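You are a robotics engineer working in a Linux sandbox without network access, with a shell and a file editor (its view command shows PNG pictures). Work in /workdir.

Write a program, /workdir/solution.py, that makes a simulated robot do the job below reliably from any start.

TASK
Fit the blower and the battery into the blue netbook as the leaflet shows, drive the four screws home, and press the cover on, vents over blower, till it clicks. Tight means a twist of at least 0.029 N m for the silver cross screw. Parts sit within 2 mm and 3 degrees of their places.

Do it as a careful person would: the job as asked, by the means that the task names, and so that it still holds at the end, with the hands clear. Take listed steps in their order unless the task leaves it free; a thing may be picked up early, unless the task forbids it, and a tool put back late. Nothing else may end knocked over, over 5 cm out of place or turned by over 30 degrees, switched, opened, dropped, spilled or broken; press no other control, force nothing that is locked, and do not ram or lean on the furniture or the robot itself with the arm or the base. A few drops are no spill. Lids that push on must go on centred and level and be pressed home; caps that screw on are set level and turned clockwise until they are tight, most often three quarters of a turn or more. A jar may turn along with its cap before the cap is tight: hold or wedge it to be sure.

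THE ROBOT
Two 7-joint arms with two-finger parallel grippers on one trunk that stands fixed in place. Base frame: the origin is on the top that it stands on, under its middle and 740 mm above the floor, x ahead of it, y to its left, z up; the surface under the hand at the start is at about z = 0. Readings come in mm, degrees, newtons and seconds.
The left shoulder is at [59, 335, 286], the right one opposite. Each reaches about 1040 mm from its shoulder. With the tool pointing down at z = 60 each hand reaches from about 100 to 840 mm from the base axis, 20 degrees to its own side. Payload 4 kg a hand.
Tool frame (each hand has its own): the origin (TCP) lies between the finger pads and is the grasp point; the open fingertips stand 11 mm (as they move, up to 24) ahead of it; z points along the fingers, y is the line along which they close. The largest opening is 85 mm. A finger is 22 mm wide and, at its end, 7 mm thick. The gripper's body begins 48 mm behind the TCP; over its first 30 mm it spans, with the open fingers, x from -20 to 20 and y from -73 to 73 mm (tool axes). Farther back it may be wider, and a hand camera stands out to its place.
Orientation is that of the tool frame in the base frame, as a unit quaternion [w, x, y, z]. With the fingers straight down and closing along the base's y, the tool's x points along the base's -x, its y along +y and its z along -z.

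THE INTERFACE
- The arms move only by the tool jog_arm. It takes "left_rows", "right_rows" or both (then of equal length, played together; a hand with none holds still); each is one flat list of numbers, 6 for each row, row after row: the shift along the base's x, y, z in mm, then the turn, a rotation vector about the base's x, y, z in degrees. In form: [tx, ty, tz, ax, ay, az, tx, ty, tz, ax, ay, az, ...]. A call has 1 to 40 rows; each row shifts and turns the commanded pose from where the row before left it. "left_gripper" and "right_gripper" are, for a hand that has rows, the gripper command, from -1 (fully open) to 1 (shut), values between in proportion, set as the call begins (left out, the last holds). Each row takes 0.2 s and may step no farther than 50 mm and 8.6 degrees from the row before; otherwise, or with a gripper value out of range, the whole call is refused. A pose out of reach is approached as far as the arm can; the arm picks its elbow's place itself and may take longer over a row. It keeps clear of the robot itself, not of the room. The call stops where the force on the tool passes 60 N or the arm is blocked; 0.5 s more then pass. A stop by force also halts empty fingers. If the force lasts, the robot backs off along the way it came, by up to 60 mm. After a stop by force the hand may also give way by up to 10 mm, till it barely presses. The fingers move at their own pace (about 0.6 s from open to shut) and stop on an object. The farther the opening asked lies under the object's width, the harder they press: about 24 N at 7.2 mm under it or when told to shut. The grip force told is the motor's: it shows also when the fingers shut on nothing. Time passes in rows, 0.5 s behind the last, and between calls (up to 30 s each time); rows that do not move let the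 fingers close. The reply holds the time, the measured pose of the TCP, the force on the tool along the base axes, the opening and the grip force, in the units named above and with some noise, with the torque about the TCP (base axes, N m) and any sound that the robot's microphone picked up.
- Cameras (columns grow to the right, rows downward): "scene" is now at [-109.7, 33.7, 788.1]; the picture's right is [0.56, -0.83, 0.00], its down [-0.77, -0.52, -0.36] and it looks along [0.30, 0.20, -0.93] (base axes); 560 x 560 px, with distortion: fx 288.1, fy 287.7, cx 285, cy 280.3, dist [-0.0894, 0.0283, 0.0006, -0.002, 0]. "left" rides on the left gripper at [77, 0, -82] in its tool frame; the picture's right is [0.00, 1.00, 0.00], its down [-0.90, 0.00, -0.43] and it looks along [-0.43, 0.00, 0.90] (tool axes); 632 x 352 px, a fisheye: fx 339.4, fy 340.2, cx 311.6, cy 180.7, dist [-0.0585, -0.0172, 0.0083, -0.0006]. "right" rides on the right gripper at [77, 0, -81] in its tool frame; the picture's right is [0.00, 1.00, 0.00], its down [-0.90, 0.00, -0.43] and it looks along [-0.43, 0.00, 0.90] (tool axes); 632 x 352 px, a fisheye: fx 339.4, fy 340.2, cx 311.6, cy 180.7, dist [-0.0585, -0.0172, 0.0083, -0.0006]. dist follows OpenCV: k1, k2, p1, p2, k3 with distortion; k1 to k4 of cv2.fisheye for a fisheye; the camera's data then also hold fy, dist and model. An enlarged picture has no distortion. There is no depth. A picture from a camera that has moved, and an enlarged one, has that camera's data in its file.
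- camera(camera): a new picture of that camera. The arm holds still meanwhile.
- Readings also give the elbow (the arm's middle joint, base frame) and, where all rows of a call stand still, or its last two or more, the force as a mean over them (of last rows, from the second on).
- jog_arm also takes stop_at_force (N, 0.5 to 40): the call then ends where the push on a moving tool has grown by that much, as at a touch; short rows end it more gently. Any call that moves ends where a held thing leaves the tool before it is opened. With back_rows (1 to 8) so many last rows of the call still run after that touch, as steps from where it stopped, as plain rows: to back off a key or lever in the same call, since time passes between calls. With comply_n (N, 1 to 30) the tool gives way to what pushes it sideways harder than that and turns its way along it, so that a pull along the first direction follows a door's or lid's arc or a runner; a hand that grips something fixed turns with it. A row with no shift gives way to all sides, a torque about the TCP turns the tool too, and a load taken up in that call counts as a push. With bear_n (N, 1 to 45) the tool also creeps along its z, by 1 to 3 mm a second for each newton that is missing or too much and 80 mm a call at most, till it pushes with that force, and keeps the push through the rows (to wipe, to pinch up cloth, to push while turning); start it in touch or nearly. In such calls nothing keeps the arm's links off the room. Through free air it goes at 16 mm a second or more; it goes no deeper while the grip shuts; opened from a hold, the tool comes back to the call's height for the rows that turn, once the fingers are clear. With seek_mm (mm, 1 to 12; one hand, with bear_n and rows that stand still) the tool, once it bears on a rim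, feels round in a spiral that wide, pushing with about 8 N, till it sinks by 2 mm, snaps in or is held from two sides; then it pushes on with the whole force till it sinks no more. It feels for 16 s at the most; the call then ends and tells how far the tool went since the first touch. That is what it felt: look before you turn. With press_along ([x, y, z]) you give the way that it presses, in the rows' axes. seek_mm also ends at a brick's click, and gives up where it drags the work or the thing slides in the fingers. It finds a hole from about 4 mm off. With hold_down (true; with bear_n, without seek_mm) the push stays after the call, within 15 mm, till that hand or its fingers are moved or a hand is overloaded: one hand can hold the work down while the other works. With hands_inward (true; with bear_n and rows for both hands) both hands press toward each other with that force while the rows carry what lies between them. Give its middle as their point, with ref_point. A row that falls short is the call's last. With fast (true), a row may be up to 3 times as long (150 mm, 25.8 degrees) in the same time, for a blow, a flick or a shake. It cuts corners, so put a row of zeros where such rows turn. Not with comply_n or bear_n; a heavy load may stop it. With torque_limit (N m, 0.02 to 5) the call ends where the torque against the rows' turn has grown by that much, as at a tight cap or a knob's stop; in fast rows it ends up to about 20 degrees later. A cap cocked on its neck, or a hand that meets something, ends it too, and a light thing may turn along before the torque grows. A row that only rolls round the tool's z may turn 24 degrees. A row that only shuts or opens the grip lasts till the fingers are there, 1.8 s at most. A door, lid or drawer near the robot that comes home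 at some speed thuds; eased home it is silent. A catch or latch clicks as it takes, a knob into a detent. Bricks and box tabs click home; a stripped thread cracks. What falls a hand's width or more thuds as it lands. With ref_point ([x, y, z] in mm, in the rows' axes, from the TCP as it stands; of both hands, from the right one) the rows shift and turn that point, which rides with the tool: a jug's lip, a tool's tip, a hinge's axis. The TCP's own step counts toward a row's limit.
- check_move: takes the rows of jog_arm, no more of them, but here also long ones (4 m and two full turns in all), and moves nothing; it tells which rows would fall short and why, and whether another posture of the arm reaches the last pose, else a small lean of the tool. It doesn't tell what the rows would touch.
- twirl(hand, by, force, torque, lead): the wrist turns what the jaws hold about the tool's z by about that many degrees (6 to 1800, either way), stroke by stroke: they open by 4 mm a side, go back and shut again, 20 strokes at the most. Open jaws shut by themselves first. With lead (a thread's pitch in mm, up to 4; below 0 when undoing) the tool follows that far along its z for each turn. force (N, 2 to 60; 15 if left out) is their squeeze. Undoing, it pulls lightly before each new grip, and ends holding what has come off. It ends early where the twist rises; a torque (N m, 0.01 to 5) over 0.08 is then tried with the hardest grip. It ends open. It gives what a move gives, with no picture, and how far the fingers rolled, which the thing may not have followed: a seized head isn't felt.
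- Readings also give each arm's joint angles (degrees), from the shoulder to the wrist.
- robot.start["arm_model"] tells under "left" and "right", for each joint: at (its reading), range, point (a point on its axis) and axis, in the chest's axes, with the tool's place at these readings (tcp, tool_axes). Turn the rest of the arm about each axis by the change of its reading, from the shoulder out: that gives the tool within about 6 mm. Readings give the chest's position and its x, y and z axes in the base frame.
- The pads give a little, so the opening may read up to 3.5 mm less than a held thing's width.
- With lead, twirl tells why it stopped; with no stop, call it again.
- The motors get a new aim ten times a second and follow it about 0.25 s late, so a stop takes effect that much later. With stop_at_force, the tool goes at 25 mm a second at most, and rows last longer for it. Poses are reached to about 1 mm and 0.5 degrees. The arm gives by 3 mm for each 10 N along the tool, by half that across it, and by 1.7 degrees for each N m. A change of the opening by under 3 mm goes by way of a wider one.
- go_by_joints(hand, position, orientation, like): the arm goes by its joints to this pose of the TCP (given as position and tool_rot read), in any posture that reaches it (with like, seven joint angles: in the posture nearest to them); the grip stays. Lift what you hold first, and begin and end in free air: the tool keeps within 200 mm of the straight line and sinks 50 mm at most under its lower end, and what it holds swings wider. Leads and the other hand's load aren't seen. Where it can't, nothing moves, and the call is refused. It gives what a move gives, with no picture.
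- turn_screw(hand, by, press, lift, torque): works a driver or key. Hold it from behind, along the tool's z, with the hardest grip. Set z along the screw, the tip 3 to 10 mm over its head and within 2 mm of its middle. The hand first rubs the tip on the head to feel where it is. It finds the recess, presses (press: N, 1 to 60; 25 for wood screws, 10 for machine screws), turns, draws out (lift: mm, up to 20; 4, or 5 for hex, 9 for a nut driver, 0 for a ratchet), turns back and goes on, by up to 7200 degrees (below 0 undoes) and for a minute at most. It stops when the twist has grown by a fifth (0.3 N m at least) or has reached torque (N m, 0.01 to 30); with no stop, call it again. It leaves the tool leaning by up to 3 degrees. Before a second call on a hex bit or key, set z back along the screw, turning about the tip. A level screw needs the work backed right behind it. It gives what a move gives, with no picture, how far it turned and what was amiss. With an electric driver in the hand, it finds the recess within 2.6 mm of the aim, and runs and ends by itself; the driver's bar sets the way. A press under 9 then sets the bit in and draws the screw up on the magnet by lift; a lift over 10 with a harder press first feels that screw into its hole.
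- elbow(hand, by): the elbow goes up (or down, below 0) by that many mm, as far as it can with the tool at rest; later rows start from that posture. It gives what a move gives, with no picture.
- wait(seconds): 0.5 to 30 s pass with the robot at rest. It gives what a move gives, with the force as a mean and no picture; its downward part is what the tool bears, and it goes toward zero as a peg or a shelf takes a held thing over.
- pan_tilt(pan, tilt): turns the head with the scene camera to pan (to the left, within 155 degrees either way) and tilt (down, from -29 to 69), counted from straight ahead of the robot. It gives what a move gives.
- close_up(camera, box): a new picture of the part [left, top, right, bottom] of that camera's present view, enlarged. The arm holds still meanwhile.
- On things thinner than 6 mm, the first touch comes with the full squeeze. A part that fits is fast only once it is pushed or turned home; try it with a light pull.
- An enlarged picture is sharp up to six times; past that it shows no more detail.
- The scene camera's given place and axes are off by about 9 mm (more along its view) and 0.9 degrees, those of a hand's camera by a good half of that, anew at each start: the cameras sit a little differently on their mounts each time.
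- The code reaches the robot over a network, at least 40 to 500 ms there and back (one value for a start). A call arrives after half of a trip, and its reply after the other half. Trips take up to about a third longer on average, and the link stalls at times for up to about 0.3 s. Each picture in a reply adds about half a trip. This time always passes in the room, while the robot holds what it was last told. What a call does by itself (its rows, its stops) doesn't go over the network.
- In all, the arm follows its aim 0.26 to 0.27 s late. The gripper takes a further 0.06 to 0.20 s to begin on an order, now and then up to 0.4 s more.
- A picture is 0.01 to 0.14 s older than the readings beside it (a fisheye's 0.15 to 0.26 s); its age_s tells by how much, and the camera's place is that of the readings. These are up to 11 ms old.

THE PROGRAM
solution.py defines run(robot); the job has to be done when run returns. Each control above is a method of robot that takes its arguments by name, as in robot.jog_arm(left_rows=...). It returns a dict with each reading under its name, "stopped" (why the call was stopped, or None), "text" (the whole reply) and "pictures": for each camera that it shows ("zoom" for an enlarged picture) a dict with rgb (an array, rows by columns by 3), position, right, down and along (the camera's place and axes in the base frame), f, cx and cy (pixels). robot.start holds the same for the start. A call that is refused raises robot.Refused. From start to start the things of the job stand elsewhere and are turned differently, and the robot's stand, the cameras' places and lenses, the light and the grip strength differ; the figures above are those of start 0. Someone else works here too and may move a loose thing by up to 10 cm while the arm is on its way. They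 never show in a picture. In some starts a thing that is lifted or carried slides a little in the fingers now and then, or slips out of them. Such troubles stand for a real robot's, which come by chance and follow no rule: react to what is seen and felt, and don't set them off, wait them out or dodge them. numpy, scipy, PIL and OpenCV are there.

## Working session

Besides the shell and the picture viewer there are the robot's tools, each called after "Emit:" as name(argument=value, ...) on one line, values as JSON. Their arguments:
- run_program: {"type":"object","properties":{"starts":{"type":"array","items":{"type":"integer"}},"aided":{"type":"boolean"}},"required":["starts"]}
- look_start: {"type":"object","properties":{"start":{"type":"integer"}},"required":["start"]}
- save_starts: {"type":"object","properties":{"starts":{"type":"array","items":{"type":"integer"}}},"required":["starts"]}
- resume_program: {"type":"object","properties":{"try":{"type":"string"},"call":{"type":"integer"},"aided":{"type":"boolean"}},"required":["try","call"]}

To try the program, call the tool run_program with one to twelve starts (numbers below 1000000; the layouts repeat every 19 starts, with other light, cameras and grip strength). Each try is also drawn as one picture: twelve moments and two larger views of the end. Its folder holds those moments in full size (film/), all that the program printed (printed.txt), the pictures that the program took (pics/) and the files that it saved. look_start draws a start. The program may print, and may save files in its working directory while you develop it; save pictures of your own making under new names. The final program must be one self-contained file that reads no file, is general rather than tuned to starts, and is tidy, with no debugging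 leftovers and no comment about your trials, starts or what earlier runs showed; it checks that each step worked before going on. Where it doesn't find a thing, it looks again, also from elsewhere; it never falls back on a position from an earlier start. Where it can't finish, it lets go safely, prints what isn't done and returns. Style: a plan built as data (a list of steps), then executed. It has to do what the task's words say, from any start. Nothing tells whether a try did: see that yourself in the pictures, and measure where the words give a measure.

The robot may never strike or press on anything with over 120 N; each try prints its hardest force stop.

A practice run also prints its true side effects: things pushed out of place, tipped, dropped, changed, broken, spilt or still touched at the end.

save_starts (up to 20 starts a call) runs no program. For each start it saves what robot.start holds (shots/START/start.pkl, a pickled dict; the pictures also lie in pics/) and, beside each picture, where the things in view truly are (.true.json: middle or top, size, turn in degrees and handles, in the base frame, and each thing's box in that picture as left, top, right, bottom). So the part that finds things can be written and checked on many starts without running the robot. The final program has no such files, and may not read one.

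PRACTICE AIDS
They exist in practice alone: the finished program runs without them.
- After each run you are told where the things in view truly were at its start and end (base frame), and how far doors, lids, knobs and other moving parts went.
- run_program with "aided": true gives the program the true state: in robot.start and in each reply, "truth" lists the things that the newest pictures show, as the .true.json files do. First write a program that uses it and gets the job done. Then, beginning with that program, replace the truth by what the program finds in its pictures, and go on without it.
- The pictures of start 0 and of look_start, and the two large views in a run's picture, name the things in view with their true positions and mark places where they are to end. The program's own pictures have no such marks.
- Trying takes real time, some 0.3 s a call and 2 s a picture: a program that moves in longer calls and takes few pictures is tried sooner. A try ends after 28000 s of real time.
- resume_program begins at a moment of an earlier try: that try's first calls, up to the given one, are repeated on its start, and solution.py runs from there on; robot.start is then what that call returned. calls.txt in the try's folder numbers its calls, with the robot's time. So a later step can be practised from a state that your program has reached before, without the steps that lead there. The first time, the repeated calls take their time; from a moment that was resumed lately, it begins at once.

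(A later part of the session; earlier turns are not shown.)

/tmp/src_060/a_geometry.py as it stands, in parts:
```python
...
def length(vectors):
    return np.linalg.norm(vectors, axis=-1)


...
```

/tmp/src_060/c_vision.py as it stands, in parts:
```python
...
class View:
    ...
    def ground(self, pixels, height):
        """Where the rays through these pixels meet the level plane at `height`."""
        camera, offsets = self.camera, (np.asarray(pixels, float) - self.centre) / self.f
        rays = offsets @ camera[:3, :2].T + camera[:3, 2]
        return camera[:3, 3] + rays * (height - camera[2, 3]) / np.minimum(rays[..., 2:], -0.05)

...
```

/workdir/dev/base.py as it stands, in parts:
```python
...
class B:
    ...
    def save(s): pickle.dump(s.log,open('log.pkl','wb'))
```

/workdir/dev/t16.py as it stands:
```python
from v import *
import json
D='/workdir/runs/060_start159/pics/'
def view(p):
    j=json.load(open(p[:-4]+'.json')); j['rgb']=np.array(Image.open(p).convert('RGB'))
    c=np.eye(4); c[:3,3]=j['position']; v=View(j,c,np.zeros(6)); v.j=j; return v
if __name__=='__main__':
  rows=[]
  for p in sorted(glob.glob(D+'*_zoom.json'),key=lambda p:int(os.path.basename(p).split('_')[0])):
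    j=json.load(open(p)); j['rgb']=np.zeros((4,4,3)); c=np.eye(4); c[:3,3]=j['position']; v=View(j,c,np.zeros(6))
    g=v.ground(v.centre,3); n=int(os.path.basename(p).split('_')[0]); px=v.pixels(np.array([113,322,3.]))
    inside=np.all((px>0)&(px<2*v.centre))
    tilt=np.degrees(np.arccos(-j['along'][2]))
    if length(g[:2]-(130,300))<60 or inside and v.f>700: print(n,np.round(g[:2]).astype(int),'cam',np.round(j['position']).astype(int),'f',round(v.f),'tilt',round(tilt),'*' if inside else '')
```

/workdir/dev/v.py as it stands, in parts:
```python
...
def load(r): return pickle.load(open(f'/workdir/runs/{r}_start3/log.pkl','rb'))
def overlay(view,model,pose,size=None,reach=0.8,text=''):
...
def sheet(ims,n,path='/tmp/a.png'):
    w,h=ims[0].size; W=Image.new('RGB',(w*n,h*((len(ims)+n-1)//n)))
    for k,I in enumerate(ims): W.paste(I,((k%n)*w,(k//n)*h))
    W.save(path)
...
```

```bash
cd /workdir/dev; cat > t18.py <<'E'
from t16 import *
ims=[]
for n in (169,177,184,194,200,209,216,220,223,228,232,246,252,259,266,270,283,286,292,301,308,312,315,320,323,326):
    v=view(D+f'{n:03d}_zoom.png'); g=v.ground(v.centre,6)
    I=overlay(v,None,None,260,text=f'{n} {np.round(g[:2]).astype(int).tolist()} z{int(v.j["position"][2])}'); ims.append(I)
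sheet(ims,7)
E
python t18.py; cat v.py | head -40
```

```text
import sys,pickle,glob,numpy as np,cv2,time
from PIL import Image,ImageDraw
for f in sorted(glob.glob('/workdir/src/[a-y]_*.py')): exec(compile(open(f).read(),f,'exec'))
np.set_printoptions(precision=2,suppress=True,linewidth=170)
def qpose(p,q):
    T=np.eye(4); T[:3,:3]=Rotation.from_quat([q[1],q[2],q[3],q[0]]).as_matrix(); T[:3,3]=p; return T
MOUNT={'left':np.zeros(6),'right':np.zeros(6),'scene':np.zeros(6)}
def oldview(p):
    if p['cam']=='scene':
        c=np.eye(4); c[:3,3]=p['position']; return View(p,c,MOUNT['scene'])
    T=qpose(p['tcp'],p['quat']); v=View(p,T@flat(77.2,0,-81.4),MOUNT[p['cam']]); v.tool=T; return v
def load(r): return pickle.load(open(f'/workdir/runs/{r}_start3/log.pkl','rb'))
def overlay(view,model,pose,size=None,reach=0.8,text=''):
    im=(255*(view.rgb/255)**0.7); im[view.clear==0]*=(1,0.6,0.6); k=2
    I=Image.fromarray(im.astype(np.uint8)).resize((im.shape[1]*k,)*2,Image.BICUBIC); d=ImageDraw.Draw(I)
    if model is not None:
      m=match_edges(model,pose,view,reach)
      for u,f,o in zip(view.pixels(apply(pose,m.points)),m.found,m.offsets):
        x,y=(u+0.5)*k; d.ellipse([x-2,y-2,x+2,y+2],fill=(0,255,0) if f and abs(o)<1 else (255,0,0))
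    if size: I=I.resize((size,size),Image.LANCZOS)
    ImageDraw.Draw(I).text((3,3),text,fill=(255,255,0))
    return I
def sheet(ims,n,path='/tmp/a.png'):
    w,h=ims[0].size; W=Image.new('RGB',(w*n,h*((len(ims)+n-1)//n)))
    for k,I in enumerate(ims): W.paste(I,((k%n)*w,(k//n)*h))
    W.save(path)
def show(T): return np.r_[T[:3,3],yaw_of(T),tilt_of(T)]
class Lazy:
    def __init__(s,L,mounts): s.L,s.mounts=L,mounts
    def __len__(s): return len(s.L)
    def __getitem__(s,i):
        if isinstance(i,slice): return [s[k] for k in range(len(s.L))[i]]
        d=s.L[i]; v=View.__new__(View); v.__dict__.update(d); v.index=i
        v.rgb=cv2.imdecode(np.frombuffer(d['rgb'],np.uint8),1).astype(np.float32); v.clear=cv2.imdecode(np.frombuffer(d['clear'],np.uint8),0)
        if s.mounts is not None: v.mount=s.mounts[d['cam']]
        return v
import os
def stream(path):
    f=open(path,'rb'); out=[]
    try:
```

View /tmp/a.png

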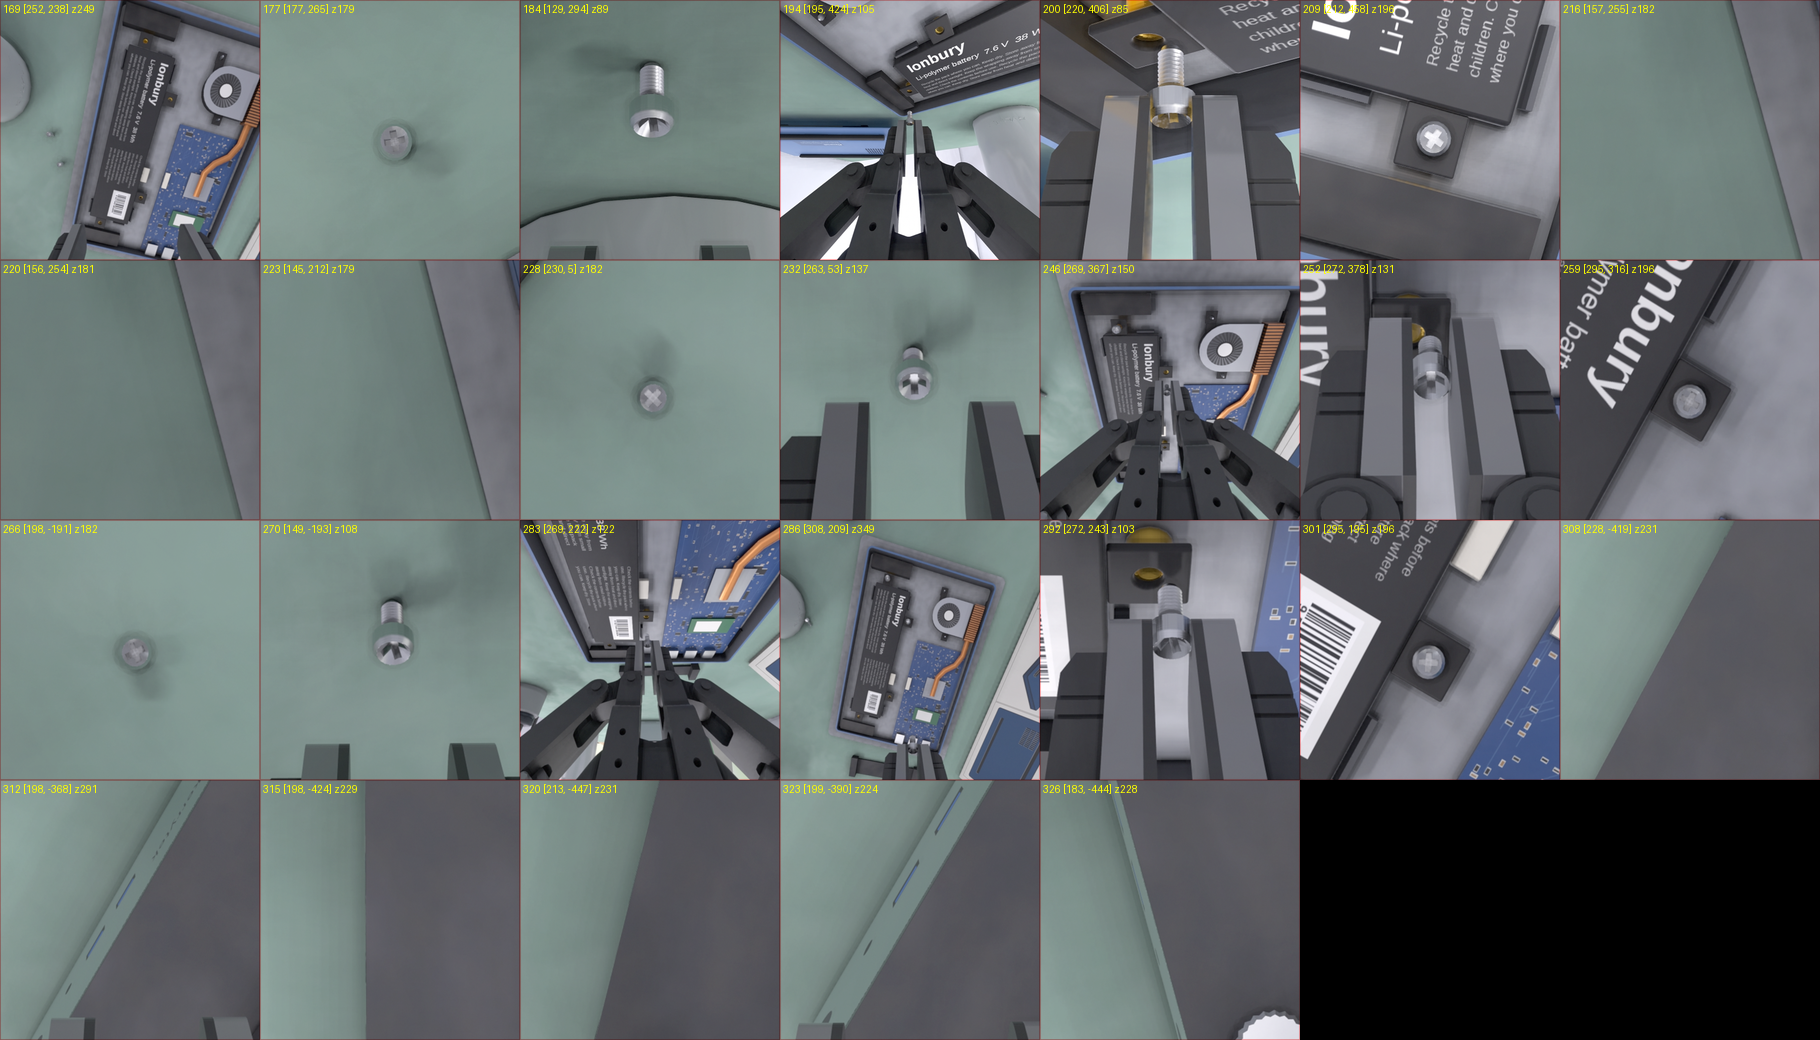

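```bash
cd /workdir/dev; cat > t19.py <<'E'
from t16 import *
import sys
for s in range(150,162):
    D=f'/workdir/runs/060_start{s}/pics/'
    ps=sorted(glob.glob(D+'*_zoom.json'),key=lambda p:int(os.path.basename(p).split('_')[0]))
    ims=[];last=None;run=0
    for p in ps:
        n=int(os.path.basename(p).split('_')[0])
        if n<105: continue
        j=json.load(open(p)); key=(np.array(j['position']),j['f'])
        same=last is not None and length(key[0]-last[0])<14 and abs(key[1]/last[1]-1)<0.08
        last=key
        if same: continue
        I=Image.open(p[:-5]+'.png').convert('RGB').resize((120,120),Image.LANCZOS); ImageDraw.Draw(I).text((2,2),str(n),fill=(255,255,0)); ims.append(I)
    print(s,len(ps),len(ims)); sheet(ims,16,f'/tmp/sheet{s}.png')
E
python t19.py
```

```text
150 164 75
151 269 163
152 138 53
153 327 226
154 214 110
155 151 62
156 184 89
157 213 117
158 187 85
159 490 426
160 183 87
161 143 56
```

View /tmp/sheet153.png

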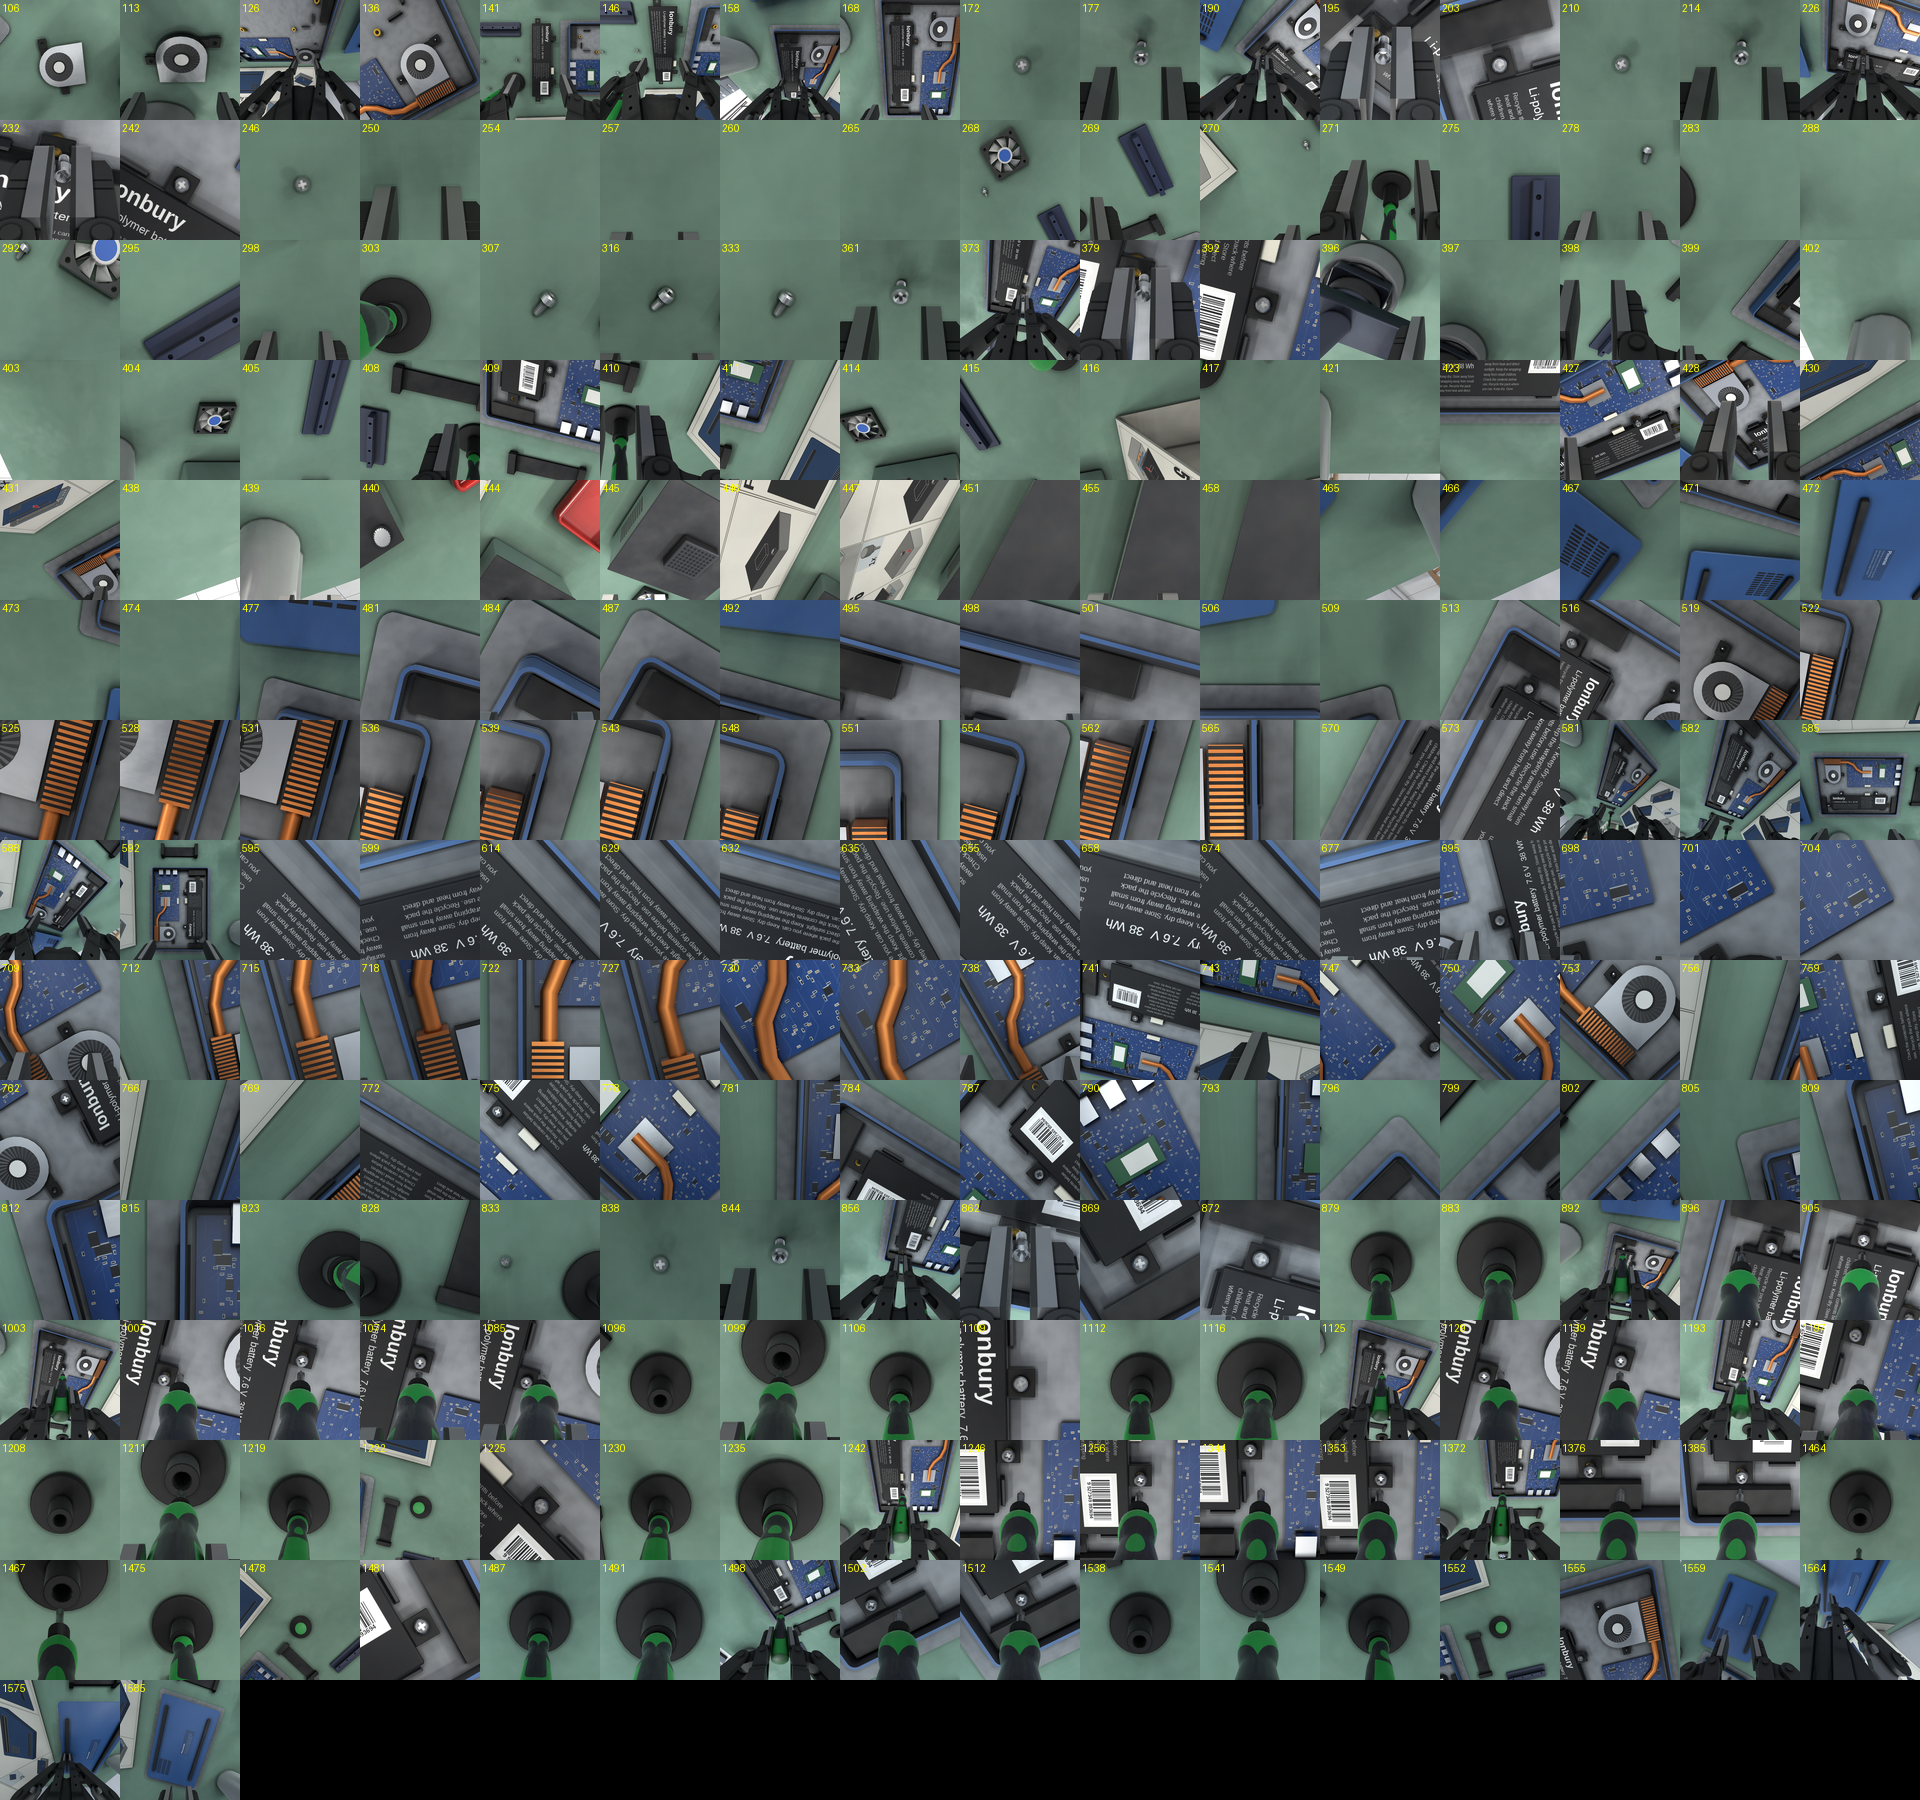

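View /tmp/sheet151.png

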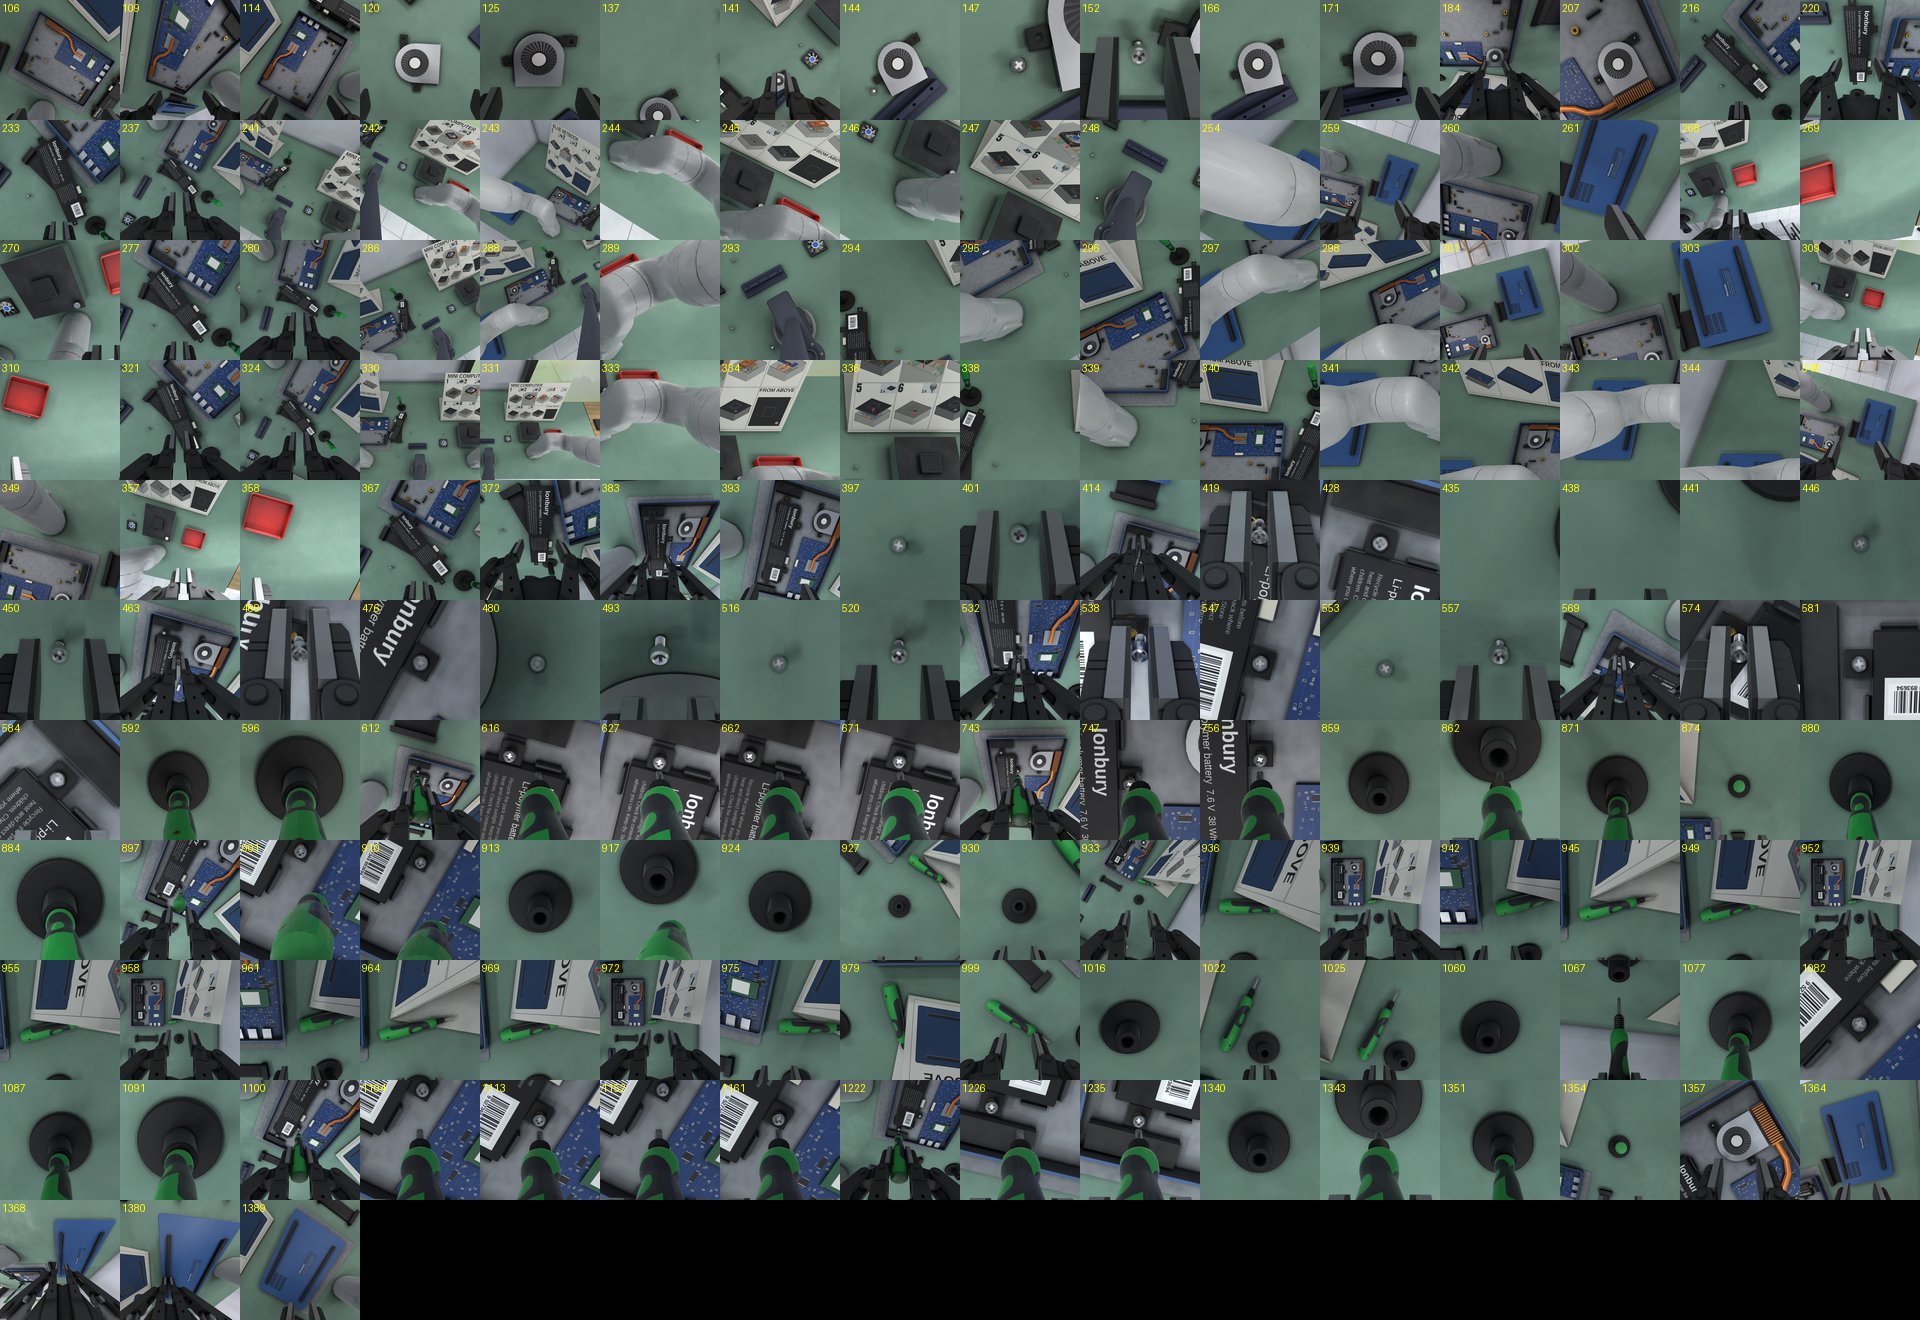

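```bash
cd /tmp; python - <<'E'
from PIL import Image,ImageDraw
def cat(ss,out):
    ims=[Image.open(f'/tmp/sheet{s}.png') for s in ss]
    W=Image.new('RGB',(1920,sum(i.height+24 for i in ims)),(90,0,0)); y=0
    for s,i in zip(ss,ims):
        ImageDraw.Draw(W).text((5,y+6),f'START {s}',fill=(255,255,255)); W.paste(i,(0,y+24)); y+=i.height+24
    W.save(out); print(W.size)
cat((154,157),'/tmp/s1.png'); cat((156,158,152),'/tmp/s2.png'); cat((160,150),'/tmp/s3.png'); cat((155,161),'/tmp/s4.png')
E
```

```text
(1920, 1848)
(1920, 1992)
(1920, 1368)
(1920, 1008)
```

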